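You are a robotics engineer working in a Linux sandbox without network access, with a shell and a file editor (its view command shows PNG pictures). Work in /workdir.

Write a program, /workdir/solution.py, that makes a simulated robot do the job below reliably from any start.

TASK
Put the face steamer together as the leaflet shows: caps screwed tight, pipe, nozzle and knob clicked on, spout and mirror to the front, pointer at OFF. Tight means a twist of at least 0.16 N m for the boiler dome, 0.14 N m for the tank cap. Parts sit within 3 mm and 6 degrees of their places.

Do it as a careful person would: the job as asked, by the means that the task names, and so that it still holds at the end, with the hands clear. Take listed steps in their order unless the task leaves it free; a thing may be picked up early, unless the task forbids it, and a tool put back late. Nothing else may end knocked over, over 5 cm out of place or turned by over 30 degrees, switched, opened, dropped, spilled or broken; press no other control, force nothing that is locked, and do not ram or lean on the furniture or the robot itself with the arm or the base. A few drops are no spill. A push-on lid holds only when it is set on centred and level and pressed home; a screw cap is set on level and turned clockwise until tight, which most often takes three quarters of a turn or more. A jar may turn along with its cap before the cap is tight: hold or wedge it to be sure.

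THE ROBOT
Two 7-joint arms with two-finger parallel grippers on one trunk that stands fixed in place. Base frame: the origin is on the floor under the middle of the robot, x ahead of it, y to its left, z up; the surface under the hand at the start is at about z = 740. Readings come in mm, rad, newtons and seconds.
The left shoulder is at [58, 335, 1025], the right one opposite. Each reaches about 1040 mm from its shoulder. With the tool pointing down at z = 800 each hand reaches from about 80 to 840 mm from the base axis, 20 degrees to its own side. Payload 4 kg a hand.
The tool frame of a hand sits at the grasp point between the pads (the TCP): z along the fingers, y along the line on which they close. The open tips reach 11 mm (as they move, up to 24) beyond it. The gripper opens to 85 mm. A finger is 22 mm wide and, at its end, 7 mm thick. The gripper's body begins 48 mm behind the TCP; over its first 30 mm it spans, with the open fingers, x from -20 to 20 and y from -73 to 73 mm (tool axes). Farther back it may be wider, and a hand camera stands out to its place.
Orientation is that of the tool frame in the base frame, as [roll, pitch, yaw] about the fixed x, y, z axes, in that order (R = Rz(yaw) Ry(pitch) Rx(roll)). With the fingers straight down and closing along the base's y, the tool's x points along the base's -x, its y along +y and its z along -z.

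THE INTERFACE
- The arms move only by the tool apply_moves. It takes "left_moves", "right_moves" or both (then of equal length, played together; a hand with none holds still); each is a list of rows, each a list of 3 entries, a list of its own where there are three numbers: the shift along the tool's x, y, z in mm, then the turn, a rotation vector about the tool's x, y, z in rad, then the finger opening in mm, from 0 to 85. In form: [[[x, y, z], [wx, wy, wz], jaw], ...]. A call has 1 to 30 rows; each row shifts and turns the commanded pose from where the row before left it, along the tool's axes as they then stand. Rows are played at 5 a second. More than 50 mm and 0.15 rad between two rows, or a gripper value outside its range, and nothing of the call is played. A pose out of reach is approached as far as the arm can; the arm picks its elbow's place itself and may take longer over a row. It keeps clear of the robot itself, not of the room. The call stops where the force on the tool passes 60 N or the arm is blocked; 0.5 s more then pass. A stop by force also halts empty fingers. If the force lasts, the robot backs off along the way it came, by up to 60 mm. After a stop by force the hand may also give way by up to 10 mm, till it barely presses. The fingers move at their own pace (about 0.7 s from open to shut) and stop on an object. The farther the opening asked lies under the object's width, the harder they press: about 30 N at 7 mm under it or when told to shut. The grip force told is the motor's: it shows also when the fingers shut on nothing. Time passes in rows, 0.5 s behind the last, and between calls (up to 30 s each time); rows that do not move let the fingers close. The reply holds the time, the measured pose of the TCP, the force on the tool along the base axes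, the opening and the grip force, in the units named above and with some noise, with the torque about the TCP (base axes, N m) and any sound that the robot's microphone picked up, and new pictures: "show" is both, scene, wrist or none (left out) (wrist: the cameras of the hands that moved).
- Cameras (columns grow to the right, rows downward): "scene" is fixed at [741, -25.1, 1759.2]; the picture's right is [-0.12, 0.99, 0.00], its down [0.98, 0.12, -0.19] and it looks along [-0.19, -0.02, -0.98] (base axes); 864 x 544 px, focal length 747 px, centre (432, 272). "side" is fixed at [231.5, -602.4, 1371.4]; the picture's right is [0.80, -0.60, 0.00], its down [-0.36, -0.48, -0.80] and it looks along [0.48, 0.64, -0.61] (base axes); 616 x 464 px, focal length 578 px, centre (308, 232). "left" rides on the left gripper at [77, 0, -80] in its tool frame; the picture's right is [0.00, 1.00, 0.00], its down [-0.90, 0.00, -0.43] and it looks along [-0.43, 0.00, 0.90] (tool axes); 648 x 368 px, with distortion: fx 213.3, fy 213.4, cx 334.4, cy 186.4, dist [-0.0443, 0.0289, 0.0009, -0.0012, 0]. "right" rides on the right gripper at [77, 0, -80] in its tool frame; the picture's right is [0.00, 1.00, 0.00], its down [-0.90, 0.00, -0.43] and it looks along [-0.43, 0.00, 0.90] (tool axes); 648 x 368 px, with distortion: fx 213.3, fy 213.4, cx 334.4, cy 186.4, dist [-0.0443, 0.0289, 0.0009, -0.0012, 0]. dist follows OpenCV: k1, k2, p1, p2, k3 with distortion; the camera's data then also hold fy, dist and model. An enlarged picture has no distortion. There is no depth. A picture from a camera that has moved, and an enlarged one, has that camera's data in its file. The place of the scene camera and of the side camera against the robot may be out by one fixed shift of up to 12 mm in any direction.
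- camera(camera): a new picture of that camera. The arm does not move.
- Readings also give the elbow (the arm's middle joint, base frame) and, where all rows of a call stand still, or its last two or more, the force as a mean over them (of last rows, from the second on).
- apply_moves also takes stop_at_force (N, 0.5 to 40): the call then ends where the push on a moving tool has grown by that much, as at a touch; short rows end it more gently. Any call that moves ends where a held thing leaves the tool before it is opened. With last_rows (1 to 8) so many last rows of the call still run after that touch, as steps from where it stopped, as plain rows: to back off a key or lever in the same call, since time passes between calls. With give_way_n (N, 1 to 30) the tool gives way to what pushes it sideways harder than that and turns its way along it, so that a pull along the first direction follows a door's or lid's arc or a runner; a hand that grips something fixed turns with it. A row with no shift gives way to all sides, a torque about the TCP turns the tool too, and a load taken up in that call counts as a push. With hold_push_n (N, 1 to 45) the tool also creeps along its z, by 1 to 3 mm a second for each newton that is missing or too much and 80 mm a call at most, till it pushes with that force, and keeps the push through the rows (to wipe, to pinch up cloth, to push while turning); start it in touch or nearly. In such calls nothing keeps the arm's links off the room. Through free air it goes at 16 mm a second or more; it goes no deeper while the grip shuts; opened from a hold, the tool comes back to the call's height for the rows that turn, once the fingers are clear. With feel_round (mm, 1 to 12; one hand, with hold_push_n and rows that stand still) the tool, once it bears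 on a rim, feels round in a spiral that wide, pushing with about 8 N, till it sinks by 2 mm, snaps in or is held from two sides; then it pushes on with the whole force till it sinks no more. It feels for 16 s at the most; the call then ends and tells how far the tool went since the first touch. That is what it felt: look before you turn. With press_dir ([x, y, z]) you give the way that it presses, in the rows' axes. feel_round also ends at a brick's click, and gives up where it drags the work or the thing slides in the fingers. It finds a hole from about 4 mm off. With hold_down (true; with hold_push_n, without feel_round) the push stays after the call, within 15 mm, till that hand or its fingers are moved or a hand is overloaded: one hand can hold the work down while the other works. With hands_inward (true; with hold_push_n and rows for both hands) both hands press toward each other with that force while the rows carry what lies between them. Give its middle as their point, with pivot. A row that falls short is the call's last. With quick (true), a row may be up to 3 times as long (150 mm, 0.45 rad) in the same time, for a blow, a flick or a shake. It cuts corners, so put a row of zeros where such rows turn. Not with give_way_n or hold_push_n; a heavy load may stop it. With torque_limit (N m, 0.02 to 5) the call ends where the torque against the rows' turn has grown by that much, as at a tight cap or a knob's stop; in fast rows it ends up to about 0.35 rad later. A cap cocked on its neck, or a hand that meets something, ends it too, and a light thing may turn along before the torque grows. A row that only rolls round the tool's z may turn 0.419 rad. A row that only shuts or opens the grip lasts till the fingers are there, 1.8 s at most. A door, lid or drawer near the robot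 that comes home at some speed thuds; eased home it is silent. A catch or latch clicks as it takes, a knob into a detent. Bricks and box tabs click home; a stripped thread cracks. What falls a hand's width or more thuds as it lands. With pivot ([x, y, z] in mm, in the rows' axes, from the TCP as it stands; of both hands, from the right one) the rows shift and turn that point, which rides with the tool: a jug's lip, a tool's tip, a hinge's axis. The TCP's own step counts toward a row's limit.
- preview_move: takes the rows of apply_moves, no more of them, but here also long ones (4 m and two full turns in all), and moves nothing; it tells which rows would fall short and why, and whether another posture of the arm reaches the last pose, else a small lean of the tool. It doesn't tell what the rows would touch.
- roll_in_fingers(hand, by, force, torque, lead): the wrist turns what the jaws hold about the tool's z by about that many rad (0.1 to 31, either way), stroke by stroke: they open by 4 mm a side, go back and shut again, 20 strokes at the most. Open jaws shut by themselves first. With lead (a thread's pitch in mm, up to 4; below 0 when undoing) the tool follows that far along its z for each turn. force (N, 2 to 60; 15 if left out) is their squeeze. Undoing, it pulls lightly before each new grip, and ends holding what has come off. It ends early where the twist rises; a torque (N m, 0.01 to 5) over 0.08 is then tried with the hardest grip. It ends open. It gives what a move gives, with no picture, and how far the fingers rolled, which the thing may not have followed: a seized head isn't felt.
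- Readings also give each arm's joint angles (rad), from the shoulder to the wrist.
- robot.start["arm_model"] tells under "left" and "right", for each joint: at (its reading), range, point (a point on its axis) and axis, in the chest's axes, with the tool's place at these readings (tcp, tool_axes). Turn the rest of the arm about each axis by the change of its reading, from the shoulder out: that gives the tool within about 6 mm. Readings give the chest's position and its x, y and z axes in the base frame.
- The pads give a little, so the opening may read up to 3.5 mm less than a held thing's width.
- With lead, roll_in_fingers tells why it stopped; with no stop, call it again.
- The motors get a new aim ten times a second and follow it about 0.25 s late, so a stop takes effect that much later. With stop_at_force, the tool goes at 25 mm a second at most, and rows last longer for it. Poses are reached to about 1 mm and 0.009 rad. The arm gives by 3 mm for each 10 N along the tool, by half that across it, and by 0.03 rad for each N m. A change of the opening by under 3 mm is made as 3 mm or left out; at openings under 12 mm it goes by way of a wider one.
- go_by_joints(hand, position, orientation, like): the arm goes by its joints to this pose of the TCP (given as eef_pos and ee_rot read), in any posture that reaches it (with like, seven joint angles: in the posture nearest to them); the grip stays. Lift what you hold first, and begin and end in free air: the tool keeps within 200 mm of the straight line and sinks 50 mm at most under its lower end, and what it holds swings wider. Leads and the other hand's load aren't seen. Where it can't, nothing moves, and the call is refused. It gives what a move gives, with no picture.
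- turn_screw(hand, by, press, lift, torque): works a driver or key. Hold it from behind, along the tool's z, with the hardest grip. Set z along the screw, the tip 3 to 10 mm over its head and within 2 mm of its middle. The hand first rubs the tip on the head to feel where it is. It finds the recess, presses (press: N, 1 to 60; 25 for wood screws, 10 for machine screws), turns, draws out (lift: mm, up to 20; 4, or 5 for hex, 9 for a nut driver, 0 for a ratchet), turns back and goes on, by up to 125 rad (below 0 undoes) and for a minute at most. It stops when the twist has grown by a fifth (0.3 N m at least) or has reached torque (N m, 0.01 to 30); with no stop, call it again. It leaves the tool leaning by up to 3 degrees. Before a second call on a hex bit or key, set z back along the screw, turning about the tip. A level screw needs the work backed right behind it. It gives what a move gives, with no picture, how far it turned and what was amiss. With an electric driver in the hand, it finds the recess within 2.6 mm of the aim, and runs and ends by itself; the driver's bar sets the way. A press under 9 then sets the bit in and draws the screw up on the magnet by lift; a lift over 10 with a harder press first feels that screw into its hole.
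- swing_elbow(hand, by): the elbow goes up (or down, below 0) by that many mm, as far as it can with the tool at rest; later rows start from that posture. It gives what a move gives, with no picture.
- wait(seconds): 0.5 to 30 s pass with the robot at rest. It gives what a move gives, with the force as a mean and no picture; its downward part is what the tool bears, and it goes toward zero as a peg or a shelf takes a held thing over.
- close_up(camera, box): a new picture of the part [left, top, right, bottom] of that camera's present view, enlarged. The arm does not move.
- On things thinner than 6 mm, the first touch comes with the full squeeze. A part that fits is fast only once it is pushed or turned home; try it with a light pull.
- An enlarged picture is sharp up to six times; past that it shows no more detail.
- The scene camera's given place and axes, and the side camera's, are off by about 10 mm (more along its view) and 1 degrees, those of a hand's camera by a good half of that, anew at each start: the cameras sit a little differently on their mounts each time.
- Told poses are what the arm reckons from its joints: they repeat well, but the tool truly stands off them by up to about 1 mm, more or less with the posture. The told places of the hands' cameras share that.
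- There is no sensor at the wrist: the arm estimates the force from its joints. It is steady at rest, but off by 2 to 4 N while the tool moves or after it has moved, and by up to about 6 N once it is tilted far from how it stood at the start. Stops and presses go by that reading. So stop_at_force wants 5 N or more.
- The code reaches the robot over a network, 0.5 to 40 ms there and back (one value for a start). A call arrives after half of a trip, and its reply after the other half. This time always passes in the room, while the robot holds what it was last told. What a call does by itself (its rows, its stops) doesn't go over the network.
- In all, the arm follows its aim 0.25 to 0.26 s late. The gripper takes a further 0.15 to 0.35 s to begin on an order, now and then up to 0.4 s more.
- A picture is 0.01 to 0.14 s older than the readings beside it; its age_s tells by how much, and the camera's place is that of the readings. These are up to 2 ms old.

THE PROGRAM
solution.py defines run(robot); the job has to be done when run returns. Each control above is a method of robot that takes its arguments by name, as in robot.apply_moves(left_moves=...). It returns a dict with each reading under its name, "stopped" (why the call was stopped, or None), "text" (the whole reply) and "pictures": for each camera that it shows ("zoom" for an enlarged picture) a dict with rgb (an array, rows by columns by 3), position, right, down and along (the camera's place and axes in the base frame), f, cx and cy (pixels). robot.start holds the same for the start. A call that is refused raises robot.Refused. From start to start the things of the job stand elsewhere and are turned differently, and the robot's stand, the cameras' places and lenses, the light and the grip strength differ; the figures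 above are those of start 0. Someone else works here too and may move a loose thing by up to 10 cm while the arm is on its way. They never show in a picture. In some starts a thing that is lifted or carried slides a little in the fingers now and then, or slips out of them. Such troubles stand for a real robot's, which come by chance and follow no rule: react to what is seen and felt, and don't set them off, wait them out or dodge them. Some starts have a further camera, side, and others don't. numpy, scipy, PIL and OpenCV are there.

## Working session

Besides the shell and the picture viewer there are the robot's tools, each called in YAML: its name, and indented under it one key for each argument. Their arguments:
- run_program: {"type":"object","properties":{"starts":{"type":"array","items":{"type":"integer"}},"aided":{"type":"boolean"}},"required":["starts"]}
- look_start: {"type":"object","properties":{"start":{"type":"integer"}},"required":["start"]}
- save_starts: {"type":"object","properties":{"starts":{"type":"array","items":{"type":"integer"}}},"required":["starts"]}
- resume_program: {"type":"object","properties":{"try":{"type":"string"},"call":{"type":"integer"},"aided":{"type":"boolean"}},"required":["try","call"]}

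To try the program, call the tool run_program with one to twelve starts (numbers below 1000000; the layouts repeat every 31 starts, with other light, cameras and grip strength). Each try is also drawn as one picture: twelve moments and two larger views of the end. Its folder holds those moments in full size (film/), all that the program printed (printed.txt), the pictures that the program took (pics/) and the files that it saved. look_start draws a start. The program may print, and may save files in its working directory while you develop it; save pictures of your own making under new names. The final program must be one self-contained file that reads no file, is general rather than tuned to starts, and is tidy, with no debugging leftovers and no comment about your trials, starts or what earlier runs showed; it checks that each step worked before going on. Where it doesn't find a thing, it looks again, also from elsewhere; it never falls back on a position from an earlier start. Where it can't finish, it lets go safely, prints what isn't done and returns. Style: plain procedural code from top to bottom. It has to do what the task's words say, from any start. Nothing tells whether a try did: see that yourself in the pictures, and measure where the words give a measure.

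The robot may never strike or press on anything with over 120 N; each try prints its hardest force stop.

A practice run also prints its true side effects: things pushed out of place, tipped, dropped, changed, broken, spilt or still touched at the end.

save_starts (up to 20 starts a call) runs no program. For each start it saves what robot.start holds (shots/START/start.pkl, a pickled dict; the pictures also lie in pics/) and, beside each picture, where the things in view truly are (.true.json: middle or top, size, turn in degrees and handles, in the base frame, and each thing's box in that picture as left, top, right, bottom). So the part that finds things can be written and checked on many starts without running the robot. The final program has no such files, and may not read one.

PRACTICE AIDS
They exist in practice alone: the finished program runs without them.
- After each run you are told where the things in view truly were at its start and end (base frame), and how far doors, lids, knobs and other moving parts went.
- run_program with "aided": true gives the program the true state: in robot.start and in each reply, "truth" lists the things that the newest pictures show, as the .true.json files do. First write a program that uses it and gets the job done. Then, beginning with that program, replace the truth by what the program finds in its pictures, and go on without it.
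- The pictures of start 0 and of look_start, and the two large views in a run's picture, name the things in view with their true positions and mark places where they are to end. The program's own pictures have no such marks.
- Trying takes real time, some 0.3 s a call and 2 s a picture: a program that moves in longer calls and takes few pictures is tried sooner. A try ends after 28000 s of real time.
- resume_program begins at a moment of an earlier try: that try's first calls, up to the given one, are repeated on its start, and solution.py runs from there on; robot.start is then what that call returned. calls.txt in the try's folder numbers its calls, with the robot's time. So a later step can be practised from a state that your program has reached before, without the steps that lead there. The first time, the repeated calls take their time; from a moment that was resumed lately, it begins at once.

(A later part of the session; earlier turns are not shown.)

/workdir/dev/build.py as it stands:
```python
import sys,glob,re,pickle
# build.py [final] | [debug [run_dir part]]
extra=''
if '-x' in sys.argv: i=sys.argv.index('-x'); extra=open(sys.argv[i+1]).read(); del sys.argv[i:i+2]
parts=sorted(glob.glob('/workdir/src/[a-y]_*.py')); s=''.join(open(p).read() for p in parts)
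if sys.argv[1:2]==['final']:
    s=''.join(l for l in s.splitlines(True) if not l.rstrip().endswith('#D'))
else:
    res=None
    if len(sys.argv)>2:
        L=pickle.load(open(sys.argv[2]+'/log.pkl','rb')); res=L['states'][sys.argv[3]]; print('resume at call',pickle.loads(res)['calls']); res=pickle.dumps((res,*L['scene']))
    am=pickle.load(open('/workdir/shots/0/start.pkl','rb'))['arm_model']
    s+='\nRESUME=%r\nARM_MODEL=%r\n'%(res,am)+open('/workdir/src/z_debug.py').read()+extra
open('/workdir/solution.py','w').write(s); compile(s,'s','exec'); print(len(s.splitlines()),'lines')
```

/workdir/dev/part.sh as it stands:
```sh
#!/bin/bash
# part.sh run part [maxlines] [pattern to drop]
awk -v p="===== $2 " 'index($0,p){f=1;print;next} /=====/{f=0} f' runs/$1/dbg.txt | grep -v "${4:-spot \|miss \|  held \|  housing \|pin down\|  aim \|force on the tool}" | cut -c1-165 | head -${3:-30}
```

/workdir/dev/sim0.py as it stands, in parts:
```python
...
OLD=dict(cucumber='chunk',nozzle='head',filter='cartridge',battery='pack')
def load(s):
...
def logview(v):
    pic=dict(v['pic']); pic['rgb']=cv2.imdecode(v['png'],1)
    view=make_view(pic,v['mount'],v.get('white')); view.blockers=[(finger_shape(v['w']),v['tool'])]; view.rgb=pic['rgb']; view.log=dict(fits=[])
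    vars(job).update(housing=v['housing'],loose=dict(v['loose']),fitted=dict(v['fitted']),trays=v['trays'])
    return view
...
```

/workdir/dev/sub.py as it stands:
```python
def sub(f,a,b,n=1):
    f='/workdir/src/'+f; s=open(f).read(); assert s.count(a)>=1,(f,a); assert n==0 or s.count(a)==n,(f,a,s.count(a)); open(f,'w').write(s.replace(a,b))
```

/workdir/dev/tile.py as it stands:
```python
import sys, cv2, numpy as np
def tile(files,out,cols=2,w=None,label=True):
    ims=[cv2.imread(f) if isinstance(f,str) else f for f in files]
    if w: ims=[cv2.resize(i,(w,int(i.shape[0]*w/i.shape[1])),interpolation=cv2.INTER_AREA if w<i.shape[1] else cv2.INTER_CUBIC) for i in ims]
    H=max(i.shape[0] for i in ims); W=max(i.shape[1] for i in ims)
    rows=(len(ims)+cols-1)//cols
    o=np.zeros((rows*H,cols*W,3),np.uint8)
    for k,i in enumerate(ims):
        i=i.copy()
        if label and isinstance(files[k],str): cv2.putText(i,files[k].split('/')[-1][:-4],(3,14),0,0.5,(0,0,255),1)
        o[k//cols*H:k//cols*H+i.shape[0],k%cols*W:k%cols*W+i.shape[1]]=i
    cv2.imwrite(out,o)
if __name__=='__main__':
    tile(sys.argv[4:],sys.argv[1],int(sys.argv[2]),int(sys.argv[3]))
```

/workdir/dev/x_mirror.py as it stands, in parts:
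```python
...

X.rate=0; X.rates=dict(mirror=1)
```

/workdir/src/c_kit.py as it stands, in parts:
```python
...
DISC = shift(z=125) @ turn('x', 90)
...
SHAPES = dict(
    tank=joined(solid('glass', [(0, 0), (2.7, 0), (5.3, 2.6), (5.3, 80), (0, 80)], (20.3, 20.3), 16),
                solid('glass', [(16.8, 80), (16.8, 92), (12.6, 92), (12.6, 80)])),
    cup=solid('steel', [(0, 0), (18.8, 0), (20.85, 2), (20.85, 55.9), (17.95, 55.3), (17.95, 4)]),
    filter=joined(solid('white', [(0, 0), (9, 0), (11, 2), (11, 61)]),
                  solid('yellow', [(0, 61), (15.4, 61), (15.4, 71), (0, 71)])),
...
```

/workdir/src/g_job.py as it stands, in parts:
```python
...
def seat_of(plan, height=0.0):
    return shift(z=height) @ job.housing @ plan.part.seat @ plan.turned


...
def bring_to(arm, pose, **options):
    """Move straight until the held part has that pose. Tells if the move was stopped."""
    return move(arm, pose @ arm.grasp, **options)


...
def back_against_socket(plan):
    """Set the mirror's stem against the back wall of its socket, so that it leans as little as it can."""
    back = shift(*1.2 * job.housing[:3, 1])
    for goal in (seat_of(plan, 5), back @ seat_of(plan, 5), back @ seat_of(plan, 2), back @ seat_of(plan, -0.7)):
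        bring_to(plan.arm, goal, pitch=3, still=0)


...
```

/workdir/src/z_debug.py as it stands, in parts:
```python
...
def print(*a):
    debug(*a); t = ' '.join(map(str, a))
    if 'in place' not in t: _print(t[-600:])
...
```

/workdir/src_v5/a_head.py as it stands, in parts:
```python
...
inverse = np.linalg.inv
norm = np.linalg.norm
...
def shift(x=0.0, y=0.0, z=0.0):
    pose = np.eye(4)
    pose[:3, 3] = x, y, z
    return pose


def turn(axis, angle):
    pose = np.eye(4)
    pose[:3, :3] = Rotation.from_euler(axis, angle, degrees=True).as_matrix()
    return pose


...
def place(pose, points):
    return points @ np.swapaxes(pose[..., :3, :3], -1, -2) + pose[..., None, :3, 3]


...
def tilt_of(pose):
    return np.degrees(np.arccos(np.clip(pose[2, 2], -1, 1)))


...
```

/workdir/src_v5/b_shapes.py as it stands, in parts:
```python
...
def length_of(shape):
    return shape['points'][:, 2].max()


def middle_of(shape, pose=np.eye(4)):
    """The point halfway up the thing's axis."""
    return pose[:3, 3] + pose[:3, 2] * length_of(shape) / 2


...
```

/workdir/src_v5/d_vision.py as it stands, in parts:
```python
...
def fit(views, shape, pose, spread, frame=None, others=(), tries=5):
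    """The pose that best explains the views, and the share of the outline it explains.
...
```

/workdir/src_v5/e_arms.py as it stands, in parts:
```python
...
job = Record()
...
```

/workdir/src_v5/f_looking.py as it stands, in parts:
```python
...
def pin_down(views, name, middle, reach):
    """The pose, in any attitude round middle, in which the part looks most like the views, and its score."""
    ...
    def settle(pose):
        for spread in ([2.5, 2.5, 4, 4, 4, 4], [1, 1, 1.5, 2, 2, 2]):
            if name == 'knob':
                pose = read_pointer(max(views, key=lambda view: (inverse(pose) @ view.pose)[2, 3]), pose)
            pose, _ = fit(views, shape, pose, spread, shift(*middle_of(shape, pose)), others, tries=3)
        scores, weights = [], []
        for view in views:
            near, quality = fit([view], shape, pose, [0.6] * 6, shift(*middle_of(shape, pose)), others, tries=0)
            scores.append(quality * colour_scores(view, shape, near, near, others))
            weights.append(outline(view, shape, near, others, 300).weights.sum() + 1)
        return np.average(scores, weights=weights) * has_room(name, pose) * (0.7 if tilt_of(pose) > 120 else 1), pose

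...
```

```bash
cd /workdir && dev/part.sh 022_start161 mirror 62 "spot \|miss \|  housing \|pin down\|  held " | tail -56 | head -44; echo; dev/part.sh 022_start161 nozzle 50
```

```text
[443 818] plan mirror right cost 6.2 w 58.0 lean 0 tilt 18->0 tool -0/-18->0/0 wind 7->30 bend 77->84 
[448 852]   hover 0.61 [ 4.92 -0.05  0.2  -0.06 -2.06 -0.02] true-est [-1.9 18.4 -2.6] tilt 3/20 yaw 0
[451 858]   grip 57.80 23.30 [-0.32 -0.19  0.44 -0.14 -0.19  0.02]
[454 863]        chose 0.66 w 57.80 true-est [ 1.4 18.1  3.7] tilt 23/1 yaw 0
[456 865]        chose 0.62 w 57.80 true-est [ 1.2 18.   3.8] tilt 23/0 yaw 0
[457 866]   aim [ 0.09  0.23 29.04  0.04  0.07  0.08]
[460 870]    ! stopped in row 7 (right hand): the force on the tool changed by as much as was asked
[460 870]   down [-0.88 -0.02 10.55 -0.19  0.19  0.08] [1.3, -1.4, 0.6]
[462 871]        chose 0.65 w 57.80 true-est [ 1.6 18.6  4.2] tilt 24/1 yaw -1
[464 872]        chose 0.64 w 57.80 true-est [ 1.3 17.8  4.6] tilt 24/0 yaw 0
[465 874]   aim [-0.29  0.56 28.72  0.03 -0.1  -0.2 ]
[468 877]    ! stopped in row 8 (right hand): the force on the tool changed by as much as was asked
[468 877]   down [-0.33  2.98 10.35  0.54  0.82  0.23] [-1.6, -1.1, -2.6]
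[469 894]   felt [-5.39  3.16  6.09  0.9   1.5  -0.67] [-1.1, -3.6, 6.6]
[470 894]        chose 0.63 w 57.80 true-est [ 1.5 20.6  6.1] tilt 28/1 yaw 1
[472 896]        chose 0.64 w 57.80 true-est [ 1.  20.7  6. ] tilt 27/1 yaw 0
[474 898]        chose 0.63 w 57.80 true-est [ 0.9 20.6  5.5] tilt 27/0 yaw 0
[475 899]   aim [-0.17  0.54 28.69  0.14  0.05  0.11]
[478 903]   down [-1.1   2.71  7.3   0.25  0.56  0.01] [-1.8, -3.8, 9.6]
[479 914]    ! stopped in row 3 (right hand): it sank and bears again, or is held from two sides
[479 914]   felt [  7.91   5.62 -30.25   1.99   3.64  -0.85] [-1.5, 0.2, 0.1]
[485 923]    ! heard: thud
[486 923]   check 0.02/0.09 [ 0.   -0.04  0.06  0.05 -0.12  0.62] [-0.49  1.67 13.29  8.98 -5.46  1.71] true-est [ 54.5  94.7 -99. ] tilt 94/0 yaw 124
[489 926]   check 0.03/0.02 [ 0.05 -0.04  0.    0.78  0.66  2.95] [-0.05 -1.63  4.62  6.68 -4.28  8.03] true-est [ 54.2  94.6 -99. ] tilt 94/0 yaw 124
[491 931]   check 0.01/0.00 [ 0.04 -0.08  0.03  0.01  0.05 -1.07] [-0.47 -0.67  4.4   7.52 -7.04 -3.62] true-est [ 54.1  94.5 -98.5] tilt 94/0 yaw 124
[493 934]   check 0.02/0.02 [ 0.11  0.14  0.46 -1.44  1.   -1.87] [-0.74 -0.16 11.25  2.17 -3.56 -6.45] true-est [ 54.3  94.6 -98.9] tilt 94/0 yaw 124
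[501 954] inspect mirror [724.  36. 740.] score 0.43 [660.05 143.15 763.14] true-est [ 0.9 -0.1 -3.2] tilt 94/98 yaw -2
[501 954] plan mirror left cost 32.6 w 9.5 lean -125 tilt 98->90 tool 27/3->35/0 wind 109->36 bend 35->44 staged
[505 991]   hover 0.68 [ 0.53  0.47  0.29  0.45 -0.24  0.1 ] true-est [ 0.2  0.1 -2.9] tilt 94/98 yaw -1
[508 996]   grip 9.90 29.70 [-0.02 -0.22  0.37 -0.18 -0.19  0.09]
[511 1002]        chose 0.64 w 9.90 true-est [ 0.5 -0.4 -3.1] tilt 86/90 yaw -0
[513 1004]        chose 0.68 w 9.90 true-est [ 0.6 -0.4 -2.4] tilt 86/90 yaw 0
[515 1007]    ! stopped in row 6 (left hand): the force on the tool changed by as much as was asked
[515 1007]   set down [ 0.15  2.81  0.33  0.05  0.08 -0.26]
[524 1027] inspect mirror [369.46  -6.68 740.  ] score 0.58 [408.59  61.17 743.91] true-est [-0.1 -1.5  1.6] tilt 90/91 yaw 0
[524 1027] plan mirror left cost 19.3 w 58.0 lean -55 tilt 91->0 tool -36/1->55/0 wind 145->35 bend 71->90 staged
[529 1067]   hover 0.62 [-0.38  1.24  0.21  0.44  0.12  0.  ] true-est [ 0.3 -0.4 -0.2] tilt 90/91 yaw 0
[532 1072]   grip 58.10 23.70 [ 0.03  0.51 -0.11  0.17  0.22 -0.16]
[535 1079]        chose 0.72 w 58.10 true-est [ 0.7 -0.3  1.2] tilt 1/0 yaw -0
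[537 1080]        chose 0.71 w 58.10 true-est [ 0.7 -0.   0.4] tilt 1/0 yaw 0
[539 1083]   set down [ 0.2  -0.85 -0.76 -0.21 -0.08  0.32]
[548 1104] inspect mirror [369.46  -6.68 740.  ] score 0.58 [403.3   12.65 745.17] true-est [ 0.5 -1.3  1.2] tilt 90/91 yaw 0
[548 1104] plan mirror left cost 24.8 w 9.5 lean -65 tilt 91->0 tool -26/-1->65/0 wind 134->25 bend 41->80 staged
[553 1145]   hover 0.70 [-0.56  0.16  0.07 -0.17  0.18 -0.3 ] true-est [ 0.5 -0.   0.5] tilt 90/90 yaw 0

[354 616] ===== nozzle real 1852 cpu 33
[354 616] plan nozzle left cost 4.6 w 42.0 lean 0 tilt 0->0 tool -0/-0->0/0 wind 121->183 bend 52->78 
[358 624]   hover 0.70 [0.42 0.38 0.13 0.   0.01 0.25] true-est [ 0.2 -0.7 -0. ] tilt 0/0 yaw -0
[361 630]   grip 41.60 23.40 [ 0.59  0.27 -0.7  -0.1   0.11 -0.07]
[363 633]    ! stopped in row 6 (left hand): the held thing left the tool
[371 651] inspect nozzle [644. 288. 744.] score 0.60 [663.24 271.57 766.  ] true-est [ 0.1 -0.8  0.1] tilt 93/93 yaw 1
[371 651] plan nozzle left cost 20.0 w 62.0 lean -55 tilt 93->0 tool -38/10->55/0 wind 184->29 bend 26->75 staged
[376 674]   hover 0.78 [ 0.53 -0.3   0.75 -0.3   0.06  0.46] true-est [ 0.3 -0.6 -0.2] tilt 93/93 yaw 0
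[379 680]   grip 61.10 20.70 [-1.13  0.74 -0.51  0.43 -0.1   0.03]
[383 694]        chose 0.78 w 61.10 true-est [0.4 0.3 0.9] tilt 0/0 yaw -0
[385 695]        chose 0.76 w 61.10 true-est [ 1.1 -0.1  1.6] tilt 0/0 yaw -0
[387 698]   set down [-0.21 -0.67 -0.84  0.16 -0.1   0.06]
[396 719] inspect nozzle [369.35  -7.38 740.  ] score 0.66 [370.05  -6.35 740.  ] true-est [ 0.5 -1.   0.1] tilt 0/0 yaw -0
[396 719] plan nozzle left cost 3.2 w 42.0 lean 0 tilt 0->0 tool -0/-0->0/0 wind 171->19 bend 35->78 
[401 743]   hover 0.66 [-0.06  0.34  0.07  0.    0.01 -0.06] true-est [ 1.4 -0.   0.2] tilt 0/0 yaw -0
[404 749]   grip 41.60 23.00 [ 0.2   0.64 -0.1   0.05 -0.03 -0.1 ]
[407 755]        chose 0.77 w 41.60 true-est [-0.1  0.3  0.5] tilt 0/1 yaw 0
[409 757]        chose 0.79 w 41.60 true-est [0.1 0.1 0.5] tilt 0/0 yaw -0
[413 762]   down [ 0.32  0.11  5.19 -0.32  0.09  0.18] [-0.5, 1.2, 0.4]
[414 762]        chose 0.77 w 41.60 true-est [0.3 0.6 0.1] tilt 0/1 yaw 0
[415 763]   pushed [0.22 0.12 4.97 0.12 0.1  0.25] [-0.9, 2.3, 8.8]
[419 772]    ! heard: snap
[419 772]   press [-0.43  0.08  0.45  0.21 -0.63 -0.  ] [-3.0, 2.7, 23.0]
[424 776]   check 0.68/0.69 [-0.09  0.3  -0.23  0.16  0.26  0.27] [-0.19  0.37 -0.27  0.23  0.48  0.21] true-est [ 0.7  0.4 -0.5] tilt 0/0 yaw 0
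[424 776] The nozzle is in place.
```

```bash
cd /workdir && for p in cup ring battery; do dev/part.sh 022_start170 $p 32; done; dev/part.sh 022_start157 tank 30;  dev/part.sh 022_start159 battery 30
```

```text
[32 65] ===== cup real 182 cpu 17
[32 65] plan cup right cost 1.6 w 41.8 lean 15 tilt 0->0 tool -15/0->-15/0 wind 44->37 bend 51->58 
[36 79]   hover 0.00 [-0.18 -0.06 -0.02  0.   -0.    0.  ] true-est [87.5 50.2  0.1] tilt 0/0 yaw 0
[44 98] inspect cup [656. 204. 744.] score 0.38 [652.21 200.8  743.15] true-est [0.8 0.3 0.9] tilt 0/0 yaw 0
[50 120] inspect cup [544. 144. 744.] score 0.02 [546.93  93.24 755.03] true-est [106.9  79.9  18.8] tilt 0/94 yaw 0
[56 136] inspect cup [565.71 150.89 744.  ] score 0.01 [561.67  91.33 765.49] true-est [91.1 81.7  5.4] tilt 0/88 yaw 0
[56 136] plan cup left cost 2.0 w 41.8 lean 8 tilt 0->0 tool -8/0->-8/0 wind 72->39 bend 53->72 
[60 146]   hover 0.39 [-0.28 -0.56  0.51 -0.05 -0.01  0.  ] true-est [0.7 0.7 0.2] tilt 0/0 yaw 0
[63 152]   grip 41.70 31.50 [ 0.21 -0.02  0.33 -0.24 -0.04  0.16]
[66 157]        chose 0.60 w 41.70 true-est [0.5 1.  0.4] tilt 0/0 yaw 0
[68 158]        chose 0.58 w 41.70 true-est [0.7 0.5 0.4] tilt 0/0 yaw 0
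[72 164]   down [ 0.29 -0.67  0.27 -0.29 -0.04  0.08] [0.8, 1.4, 4.2]
[75 166]   check 0.43/0.45 [-0.03 -0.42 -0.07  0.26  0.08  0.  ] [-0.44 -1.06  0.37 -0.09  0.23 -0.  ] true-est [0.  0.8 0.3] tilt 0/0 yaw 0
[75 166] The cup is in place.
[120 232] ===== ring real 617 cpu 35
[120 232] plan ring left cost 4.2 w 6.4 lean 0 tilt 0->0 tool 0/0->0/0 wind 54->75 bend 71->84 
[125 247]   hover 0.44 [ 0.63  0.06 -0.25  0.    0.01  0.  ] true-est [-0.1  0.1 -0.2] tilt 0/0 yaw 0
[128 251]   grip 6.50 30.50 [-0.36  0.36 -0.52  0.22  0.11  0.12]
[131 256]        chose 0.65 w 6.50 true-est [-0.2 -0.   0.5] tilt 5/5 yaw 0
[132 257]    ! left hand out of reach, approached as far as the arm can: row 2 (row 2: joint 4 at its end (1 is at the shoulder); short by 5.0 mm and 0.035 rad)
[133 257]        chose 0.65 w 6.50 true-est [0.3 0.5 0.5] tilt 2/2 yaw 0
[134 258]    ! left hand out of reach, approached as far as the arm can: row 1 (row 1: joint 4 at its end (1 is at the shoulder); short by 4.0 mm and 0.017 rad)
[135 259]    ! left hand out of reach, approached as far as the arm can: row 1 (row 1: joint 4 at its end (1 is at the shoulder); short by 6.0 mm and 0.017 rad)
[136 260]    ! left hand out of reach, approached as far as the arm can: row 1 (row 1: joint 4 at its end (1 is at the shoulder); short by 6.0 mm and 0.017 rad)
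[137 261]    ! left hand out of reach, approached as far as the arm can: row 3 (row 3: joint 4 at its end (1 is at the shoulder); short by 5.0 mm and 0.017 rad)
[137 261]   down [-3.16  1.36 19.08 -0.42 -0.61 -0.19] [0.2, 0.7, 0.2]
[139 262]        chose 0.64 w 6.50 true-est [0.5 0.6 0.5] tilt 1/1 yaw 0
[140 263]    ! left hand out of reach, approached as far as the arm can: row 1 (row 1: joint 4 at its end (1 is at the shoulder); short by 5.0 mm and 0.017 rad)
[141 263]        chose 0.65 w 6.50 true-est [0.3 0.4 0.8] tilt 1/1 yaw 0
[142 264]    ! left hand out of reach, approached as far as the arm can: row 1 (row 1: joint 4 at its end (1 is at the shoulder); short by 4.0 mm and 0.017 rad)
[143 264]        chose 0.67 w 6.50 true-est [0.3 0.4 0.7] tilt 1/1 yaw 0
[144 265]    ! left hand out of reach, approached as far as the arm can: row 1 (row 1: joint 4 at its end (1 is at the shoulder); short by 4.0 mm and 0.017 rad)
[145 265]        chose 0.64 w 6.50 true-est [0.1 0.1 0.7] tilt 1/1 yaw 0
[146 266]    ! left hand out of reach, approached as far as the arm can: row 1 (row 1: joint 4 at its end (1 is at the shoulder); short by 4.0 mm and 0.017 rad)
[147 266]        chose 0.64 w 6.50 true-est [0.1 0.2 0.7] tilt 1/1 yaw 0
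[148 267]    ! left hand out of reach, approached as far as the arm can: row 1 (row 1: joint 4 at its end (1 is at the shoulder); short by 4.0 mm and 0.017 rad)
[149 267]        chose 0.66 w 6.50 true-est [0.4 0.4 0.7] tilt 1/1 yaw 0
[150 268]    ! left hand out of reach, approached as far as the arm can: row 1 (row 1: joint 4 at its end (1 is at the shoulder); short by 4.0 mm and 0.017 rad)
[152 272]        chose 0.70 w 6.50 true-est [-0.4  0.   0.9] tilt 0/0 yaw 0
[154 273]        chose 0.73 w 6.50 true-est [-0.2  0.3  0.1] tilt 0/0 yaw 0
[156 276]   set down [-0.03 -0.75 -0.11 -0.01  0.    0.01]
[165 292] inspect ring [762.06 274.91 744.  ] score 0.44 [761.34 273.93 751.18] true-est [ 0.7  1.1 -0.2] tilt 0/0 yaw 0
[165 292] plan ring left cost 5.3 w 6.4 lean 0 tilt 0->0 tool 0/-0->0/0 wind 62->106 bend 71->84 
[169 309]   hover 0.47 [ 0.12 -0.07 -0.12  0.01  0.02  0.  ] true-est [ 0.2  0.9 -0.1] tilt 0/0 yaw 0
[172 313]   grip 6.00 30.80 [ 0.07  0.28 -0.08 -0.04 -0.19 -0.17]
[175 318]        chose 0.73 w 6.00 true-est [ 0.   0.3 -0.1] tilt 2/2 yaw 0
[385 694] ===== battery real 2009 cpu 57
[385 694] plan battery right cost 6.5 w 45.6 lean -12 tilt 0->0 tool 12/-0->12/0 wind 170->21 bend 38->88 
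[390 705]   hover 0.39 [-0.12 -0.37  0.42  0.03 -0.01  0.12] true-est [ 0.2 -0.7 -0.3] tilt 0/0 yaw 180
[393 711]   grip 46.10 31.10 [-0.14 -0.3  -0.25 -0.02 -0.28  0.43]
[394 712]    ! stopped in row 4 (right hand): the held thing left the tool
[404 733] inspect battery [ 684. -388.  744.] score 0.42 [ 676.76 -372.28  743.73] true-est [ 0.2 -0.7  0.3] tilt 0/0 yaw 179
[404 733] plan battery right cost 9.1 w 17.7 lean -35 tilt 0->0 tool 35/0->35/0 wind 57->47 bend 81->43 staged
[408 750]   hover 0.44 [-0.15 -0.09 -0.21  0.    0.   -0.1 ] true-est [0.5 0.  0.5] tilt 0/0 yaw 180
[411 756]   grip 18.00 24.30 [-0.58 -0.45 -0.42 -0.12  0.04  0.09]
[414 762]        chose 0.66 w 18.00 true-est [0.  0.2 2.5] tilt 1/4 yaw 179
[416 763]        chose 0.66 w 18.00 true-est [ 0.4 -0.1  1.4] tilt 3/2 yaw 179
[418 766]   set down [-0.09  0.17 -0.86  0.2  -0.02  0.  ]
[427 784] inspect battery [471.58 -40.11 740.  ] score 0.28 [471.09 -38.9  739.79] true-est [-0.1 -1.   0.2] tilt 0/0 yaw 179
[435 809] inspect battery [ 684. -408.  744.] score 0.02 [ 737.11 -415.    765.87] true-est [-238.9  375.    -4.5] tilt 0/76 yaw 53
[441 828] inspect battery [ 596. -416.  744.] score 0.02 [ 566.43 -377.88  760.7 ] true-est [-98.4 365.6   5.2] tilt 0/86 yaw 53
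[441 828] plan battery right cost 0.6 w 45.6 lean 0 tilt 0->0 tool -0/0->0/0 wind 26->24 bend 44->64 
[444 841]   doubt battery 0.23
[447 844]   hover 0.28 [ 0.19 -0.15  0.12 -0.07  0.03 -0.13] true-est [-0.3 -0.8 -0.1] tilt 0/0 yaw 179
[450 849]   grip 46.10 31.10 [-0.44  0.31  0.09  0.08 -0.42 -0.04]
[453 854]        chose 0.72 w 46.10 true-est [ 0.  -0.7  0.3] tilt 1/1 yaw 180
[455 856]        chose 0.77 w 46.10 true-est [-0.2 -1.   0.4] tilt 0/1 yaw 180
[459 861]   down [-0.06  0.57  0.14  0.01  0.02 -0.23] [-1.2, -0.9, 3.0]
[462 863]   check 0.59/0.61 [-0.08  0.12  0.52 -0.05 -0.16  0.07] [-0.16  0.43  0.67  0.18 -0.08 -0.01] true-est [-0.5 -1.3  0.4] tilt 0/0 yaw 180
[462 863] The battery is in place.
[49 100] ===== tank real 263 cpu 19
[49 100] plan tank right cost 1.0 w 51.6 lean 0 tilt 0->0 tool 0/0->0/0 wind 99->33 bend 41->70 
[54 112]   hover 0.37 [ 0.11 -0.01  0.39  0.01 -0.05 -0.03] true-est [ 0.3 -0.  -0.4] tilt 0/0 yaw 180
[57 118]   grip 52.00 28.80 [ 0.11 -0.4  -0.77  0.26 -0.19 -0.07]
[58 120]    ! stopped in row 4 (right hand): the held thing left the tool
[68 138] inspect tank [ 492. -256.  744.] score 0.38 [ 510.11 -258.41  743.16] true-est [ 0.1 -0.5  0.8] tilt 0/0 yaw 179
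[68 138] plan tank right cost 1.0 w 51.6 lean 0 tilt 0->0 tool 0/0->0/0 wind 99->33 bend 40->70 
[72 155]   hover 0.35 [ 0.23  0.27  0.79  0.03 -0.02  0.05] true-est [ 0.3 -0.8 -0.3] tilt 0/0 yaw 179
[75 161]   grip 52.00 29.50 [-0.55  0.58  0.68  0.01  0.32  0.21]
[78 167]        chose 0.51 w 52.00 true-est [ 1.   0.6 -0.2] tilt 1/0 yaw -180
[80 168]        chose 0.56 w 52.00 true-est [ 0.2  0.6 -0. ] tilt 0/0 yaw 180
[84 172]   down [-0.93  0.24 20.29  0.04  0.3  -0.1 ] [2.8, -0.5, 1.7]
[86 173]        chose 0.55 w 52.00 true-est [ 0.2  0.2 -0. ] tilt 0/0 yaw 180
[90 178]   down [ 0.13 -0.05  0.66 -0.1   0.06 -0.06] [0.4, -0.3, 3.1]
[93 181]   check 0.34/0.30 [ 0.29 -0.02  0.68 -0.09 -0.22  0.1 ] [ 0.06  0.73  0.62  0.48 -0.08  0.11] true-est [0.4 0.4 0.4] tilt 0/0 yaw 180
[93 181] The tank is in place.
[302 528] ===== battery real 1593 cpu 31
[302 528] plan battery right cost 6.7 w 45.6 lean 0 tilt 0->0 tool -0/0->0/0 wind -4->13 bend 59->59 
[306 536]   hover 0.35 [ 0.51  0.41  0.43 -0.02 -0.04  0.37] true-est [ 0.5  0.3 -0.3] tilt 0/0 yaw 180
[309 541]   grip 46.10 20.90 [ 0.31 -0.19 -0.31 -0.03  0.13  0.01]
[310 542]    ! stopped in row 4 (right hand): the held thing left the tool
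[320 562] inspect battery [ 676. -392.  744.] score 0.39 [ 666.83 -387.7   743.68] true-est [ 0.2 -0.2  0.3] tilt 0/0 yaw 0
[320 562] plan battery right cost 6.6 w 45.6 lean 0 tilt 0->0 tool 0/0->0/0 wind -3->13 bend 59->59 
[324 580]   hover 0.34 [ 0.01 -0.27  0.39  0.04 -0.01  0.22] true-est [ 0.1  0.  -0.1] tilt 0/0 yaw -0
[327 585]   grip 46.10 20.80 [ 0.19  0.1  -0.23  0.    0.13 -0.24]
[330 590]        chose 0.76 w 46.10 true-est [0.2 0.6 0.3] tilt 0/1 yaw -0
[332 592]        chose 0.76 w 46.10 true-est [ 0.3 -0.  -0.7] tilt 1/0 yaw -0
[336 598]   down [ 0.13 -0.01  0.64  0.07  0.08  0.14] [0.6, -0.6, 2.8]
[339 601]   check 0.59/0.60 [ 0.    0.01  0.6  -0.16  0.12  0.01] [-0.02 -0.21  0.81 -0.23  0.15  0.03] true-est [0.3 0.2 0. ] tilt 0/0 yaw 0
[339 601] The battery is in place.
```

```bash
cd /workdir && export OMP_NUM_THREADS=1; cat dev/view.py | head -30; python3 dev/view.py runs/022_start161 /tmp/v.png 2 640 439 441 443 448 454 456 -p 2>&1 | tail -3
```

```text
# view.py run_dir out cols width call... : pictures of a run with the fitted outlines
import sys,pickle,cv2,numpy as np
sys.path.insert(0,'/workdir/dev')
from tile import tile
L=pickle.load(open(sys.argv[1]+'/log.pkl','rb'))
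plain='-p' in sys.argv
calls=[int(a) for a in sys.argv[5:] if a!='-p']; ims=[]
for v in L['views']:
    if v['call'] not in calls: continue
    im=cv2.cvtColor(cv2.imdecode(v['png'],1),cv2.COLOR_RGB2BGR); k=2
    im=cv2.resize(im,None,fx=k,fy=k,interpolation=cv2.INTER_CUBIC)
    if not plain:
        for name,pose,q,px,good in v['fits']:
            for p,g in zip(px,good): cv2.circle(im,(int((p[0]+.5)*k),int((p[1]+.5)*k)),1,(0,255,0) if g else (0,0,255),-1)
    cv2.putText(im,'%d %s'%(v['call'],' '.join('%s %.2f'%(f[0],f[2]) for f in v['fits'])),(5,30),0,1,(255,0,255),2)
    ims.append(im)
tile(ims,sys.argv[2],int(sys.argv[3]),int(sys.argv[4]))
```

View /tmp/v.png

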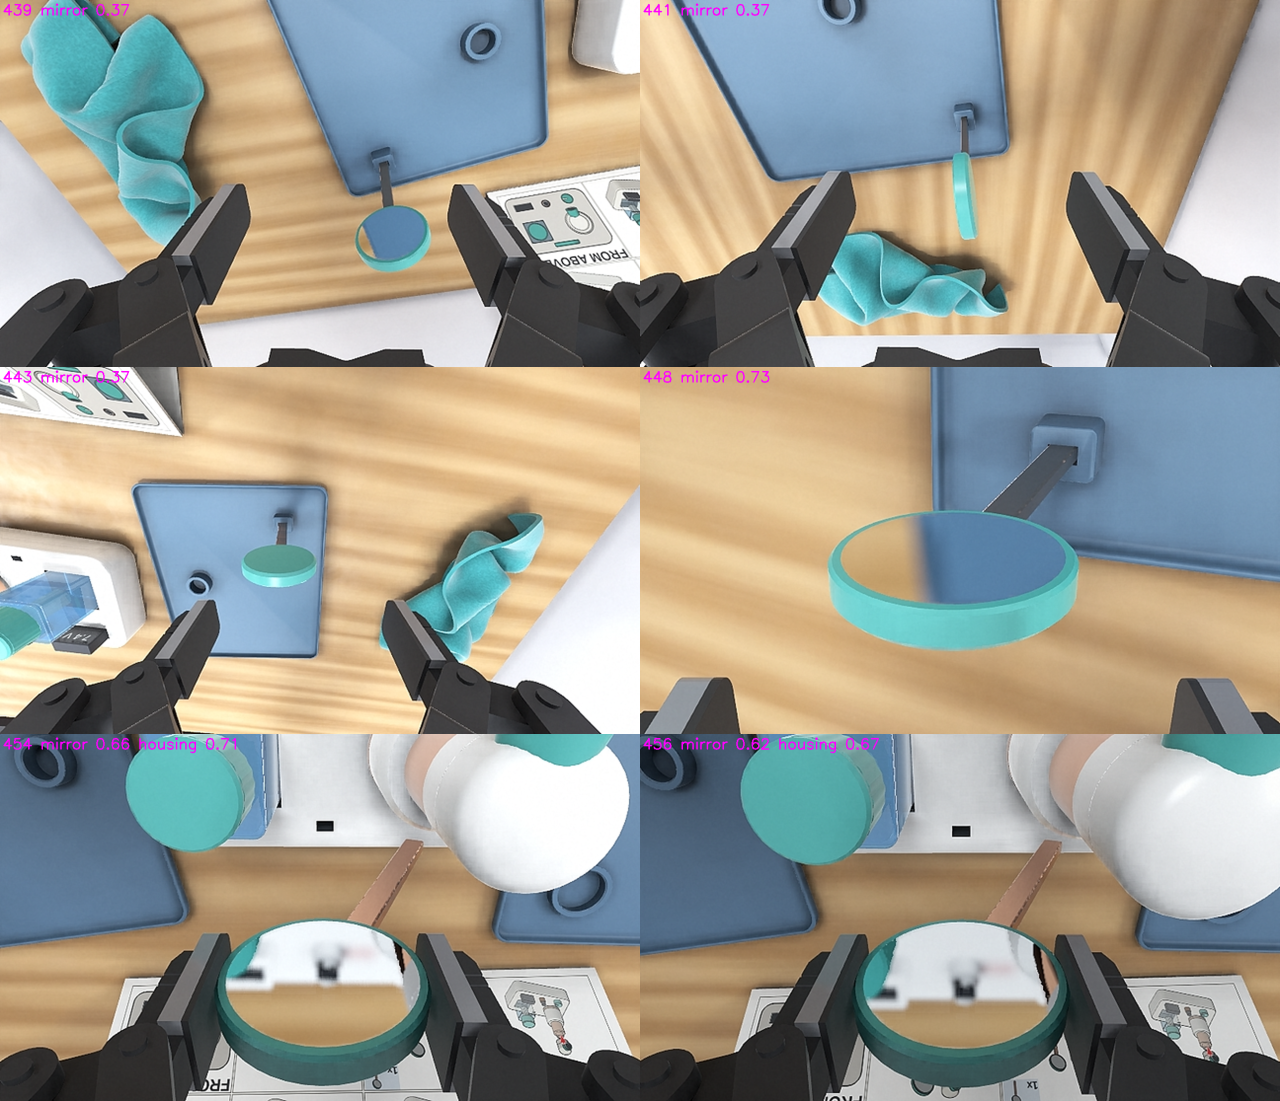

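```bash
cd /workdir && export OMP_NUM_THREADS=1; python3 - <<'E'
exec(open('dev/sub.py').read())
sub('f_looking.py', """            pose, _ = fit(views, shape, pose, spread, shift(*middle_of(shape, pose)), others, tries=3)
        scores, weights""", """            pose, _ = fit(views, shape, pose, spread, shift(*middle_of(shape, pose)), others, tries=3)
        if name == 'mirror':
            # Its round disc fits at any angle of the stem.
            pose, _ = fit(views, shape, pose, [0.5, 0.5, 0.5, 0.5, 0.5, 15], pose @ DISC, others, tries=3)
        scores, weights""")
sub('g_job.py', '''    """Set the mirror's stem against the back wall of its socket, so that it leans as little as it can."""
    back = shift(*1.2 * job.housing[:3, 1])
    for goal in (seat_of(plan, 5), back @ seat_of(plan, 5), back @ seat_of(plan, 2), back @ seat_of(plan, -0.7)):
        bring_to(plan.arm, goal, pitch=3, still=0)
''', '''    """Swing the mirror's foot against the back wall of its socket, so that it leans as little as it can."""
    for height, swing in ((5, 0), (5, 1.6), (2, 1.6), (-0.7, 1.6)):
        bring_to(plan.arm, seat_of(plan, height) @ DISC @ turn('x', swing) @ inverse(DISC), pitch=3, still=0)
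''')
E
cat > dev/t_pin.py <<'E'
# t_pin.py name run_dirs : redo the logged inspections
exec(open('/workdir/dev/sim0.py').read())
name=sys.argv[1]
for d in sys.argv[2:]:
    vs=[v for v in pickle.load(open(d+'/log.pkl','rb'))['views'] if v.get('about',[None])[0]==name]
    for k in range(0,min(len(vs),9),3):
        views=[logview(v) for v in vs[k:k+3]]; job.loose.pop(name,None); spot=vs[k]['about'][1]; t=vs[k+2]['truth'].get(OLD.get(name,name))
        reach=max(30,.45*length_of(SHAPES[name])); t0=time.time()
        pose,score=pin_down(views,name,spot[:2,3],reach); old=[f for f in vs[k+2]['fits'] if f[0]==name][-1]
        p=SHAPES[name]['points']; c=lambda P: place(P,((p.min(0)+p.max(0))/2)[None])[0]
        print(d[-12:],vs[k]['call'],'old %.2f err %.1f tilt %.0f | new %.2f err %.1f tilt %.0f | true %s  %.0fs'%(old[2],norm(c(old[1])-t['centre']),tilt_of(old[1]),score,norm(c(pose)-t['centre']),tilt_of(pose),t['tilt'],time.time()-t0),flush=True)
E
(timeout 570 python3 dev/t_pin.py mirror runs/022_start161 runs/022_start15[5678] runs/023* > /tmp/a.txt 2>&1 & timeout 570 python3 dev/t_pin.py mirror runs/022_start16[036] runs/022_start17[04]  > /tmp/b.txt 2>&1; wait); cat /tmp/a.txt /tmp/b.txt
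```

```text
022_start161 439 old 0.37 err 16.4 tilt 18 | new 0.44 err 1.0 tilt 3 | true 3  28s
022_start161 497 old 0.43 err 3.3 tilt 98 | new 0.44 err 2.8 tilt 97 | true 94  27s
022_start161 520 old 0.58 err 2.2 tilt 91 | new 0.58 err 2.2 tilt 91 | true 90  27s
022_start155 387 old 0.28 err 1.1 tilt 89 | new 0.28 err 1.2 tilt 89 | true 90  30s
022_start156 359 old 0.34 err 0.6 tilt 3 | new 0.35 err 0.6 tilt 3 | true 3  28s
022_start157 393 old 0.35 err 1.1 tilt 89 | new 0.35 err 1.1 tilt 89 | true 90  32s
022_start157 418 old 0.51 err 0.7 tilt 91 | new 0.51 err 0.7 tilt 91 | true 90  29s
022_start157 441 old 0.50 err 1.4 tilt 91 | new 0.50 err 1.4 tilt 91 | true 90  30s
022_start158 398 old 0.25 err 61.9 tilt 89 | new 0.33 err 2.2 tilt 93 | true 94  33s
022_start158 406 old 0.32 err 1.2 tilt 94 | new 0.32 err 1.2 tilt 94 | true 94  32s
022_start158 429 old 0.25 err 0.4 tilt 90 | new 0.25 err 0.4 tilt 90 | true 90  35s
023_start157 393 old 0.26 err 3.0 tilt 87 | new 0.26 err 2.6 tilt 86 | true 87  35s
023_start157 399 old 0.04 err 203.7 tilt 2 | new 0.04 err 203.7 tilt 2 | true 87  28s
023_start157 405 old 0.30 err 1.2 tilt 86 | new 0.30 err 1.2 tilt 86 | true 87  31s
022_start160 385 old 0.39 err 3.0 tilt 83 | new 0.39 err 3.6 tilt 83 | true 83  24s
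022_start160 408 old 0.37 err 2.1 tilt 79 | new 0.37 err 2.1 tilt 79 | true 79  29s
022_start160 432 old 0.26 err 1.0 tilt 90 | new 0.26 err 1.0 tilt 90 | true 90  29s
022_start163 390 old 0.50 err 1.5 tilt 80 | new 0.50 err 1.5 tilt 80 | true 81  25s
022_start163 413 old 0.40 err 0.8 tilt 79 | new 0.40 err 0.9 tilt 79 | true 79  29s
022_start163 440 old 0.30 err 1.3 tilt 90 | new 0.30 err 1.2 tilt 90 | true 90  31s
022_start166 430 old 0.49 err 1.4 tilt 88 | new 0.49 err 1.4 tilt 88 | true 88  28s
022_start166 453 old 0.29 err 2.1 tilt 79 | new 0.29 err 2.1 tilt 79 | true 79  31s
022_start166 476 old 0.32 err 1.8 tilt 0 | new 0.32 err 1.8 tilt 0 | true 0  29s
022_start170 532 old 0.57 err 1.2 tilt 81 | new 0.57 err 1.2 tilt 81 | true 81  30s
022_start170 555 old 0.37 err 1.8 tilt 79 | new 0.37 err 1.8 tilt 79 | true 79  32s
022_start170 578 old 0.31 err 2.0 tilt 79 | new 0.31 err 1.9 tilt 79 | true 79  32s
022_start174 421 old 0.36 err 1.5 tilt 97 | new 0.36 err 1.5 tilt 97 | true 98  33s
022_start174 445 old 0.27 err 1.8 tilt 90 | new 0.27 err 1.8 tilt 90 | true 90  32s
022_start174 453 old 0.06 err 430.7 tilt 97 | new 0.06 err 430.6 tilt 97 | true 90  28s
```

```bash
cd /workdir && sed 's/^X.rate=0; X.rates=dict(mirror=1)/X.rate=0.15; X.rates=dict(mirror=0.6)/' dev/x_mirror.py > dev/x_mix.py && tail -2 dev/x_mix.py && python3 dev/build.py debug -x dev/x_mix.py
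```

```text
X.rate=0.15; X.rates=dict(mirror=0.6)
1832 lines
```

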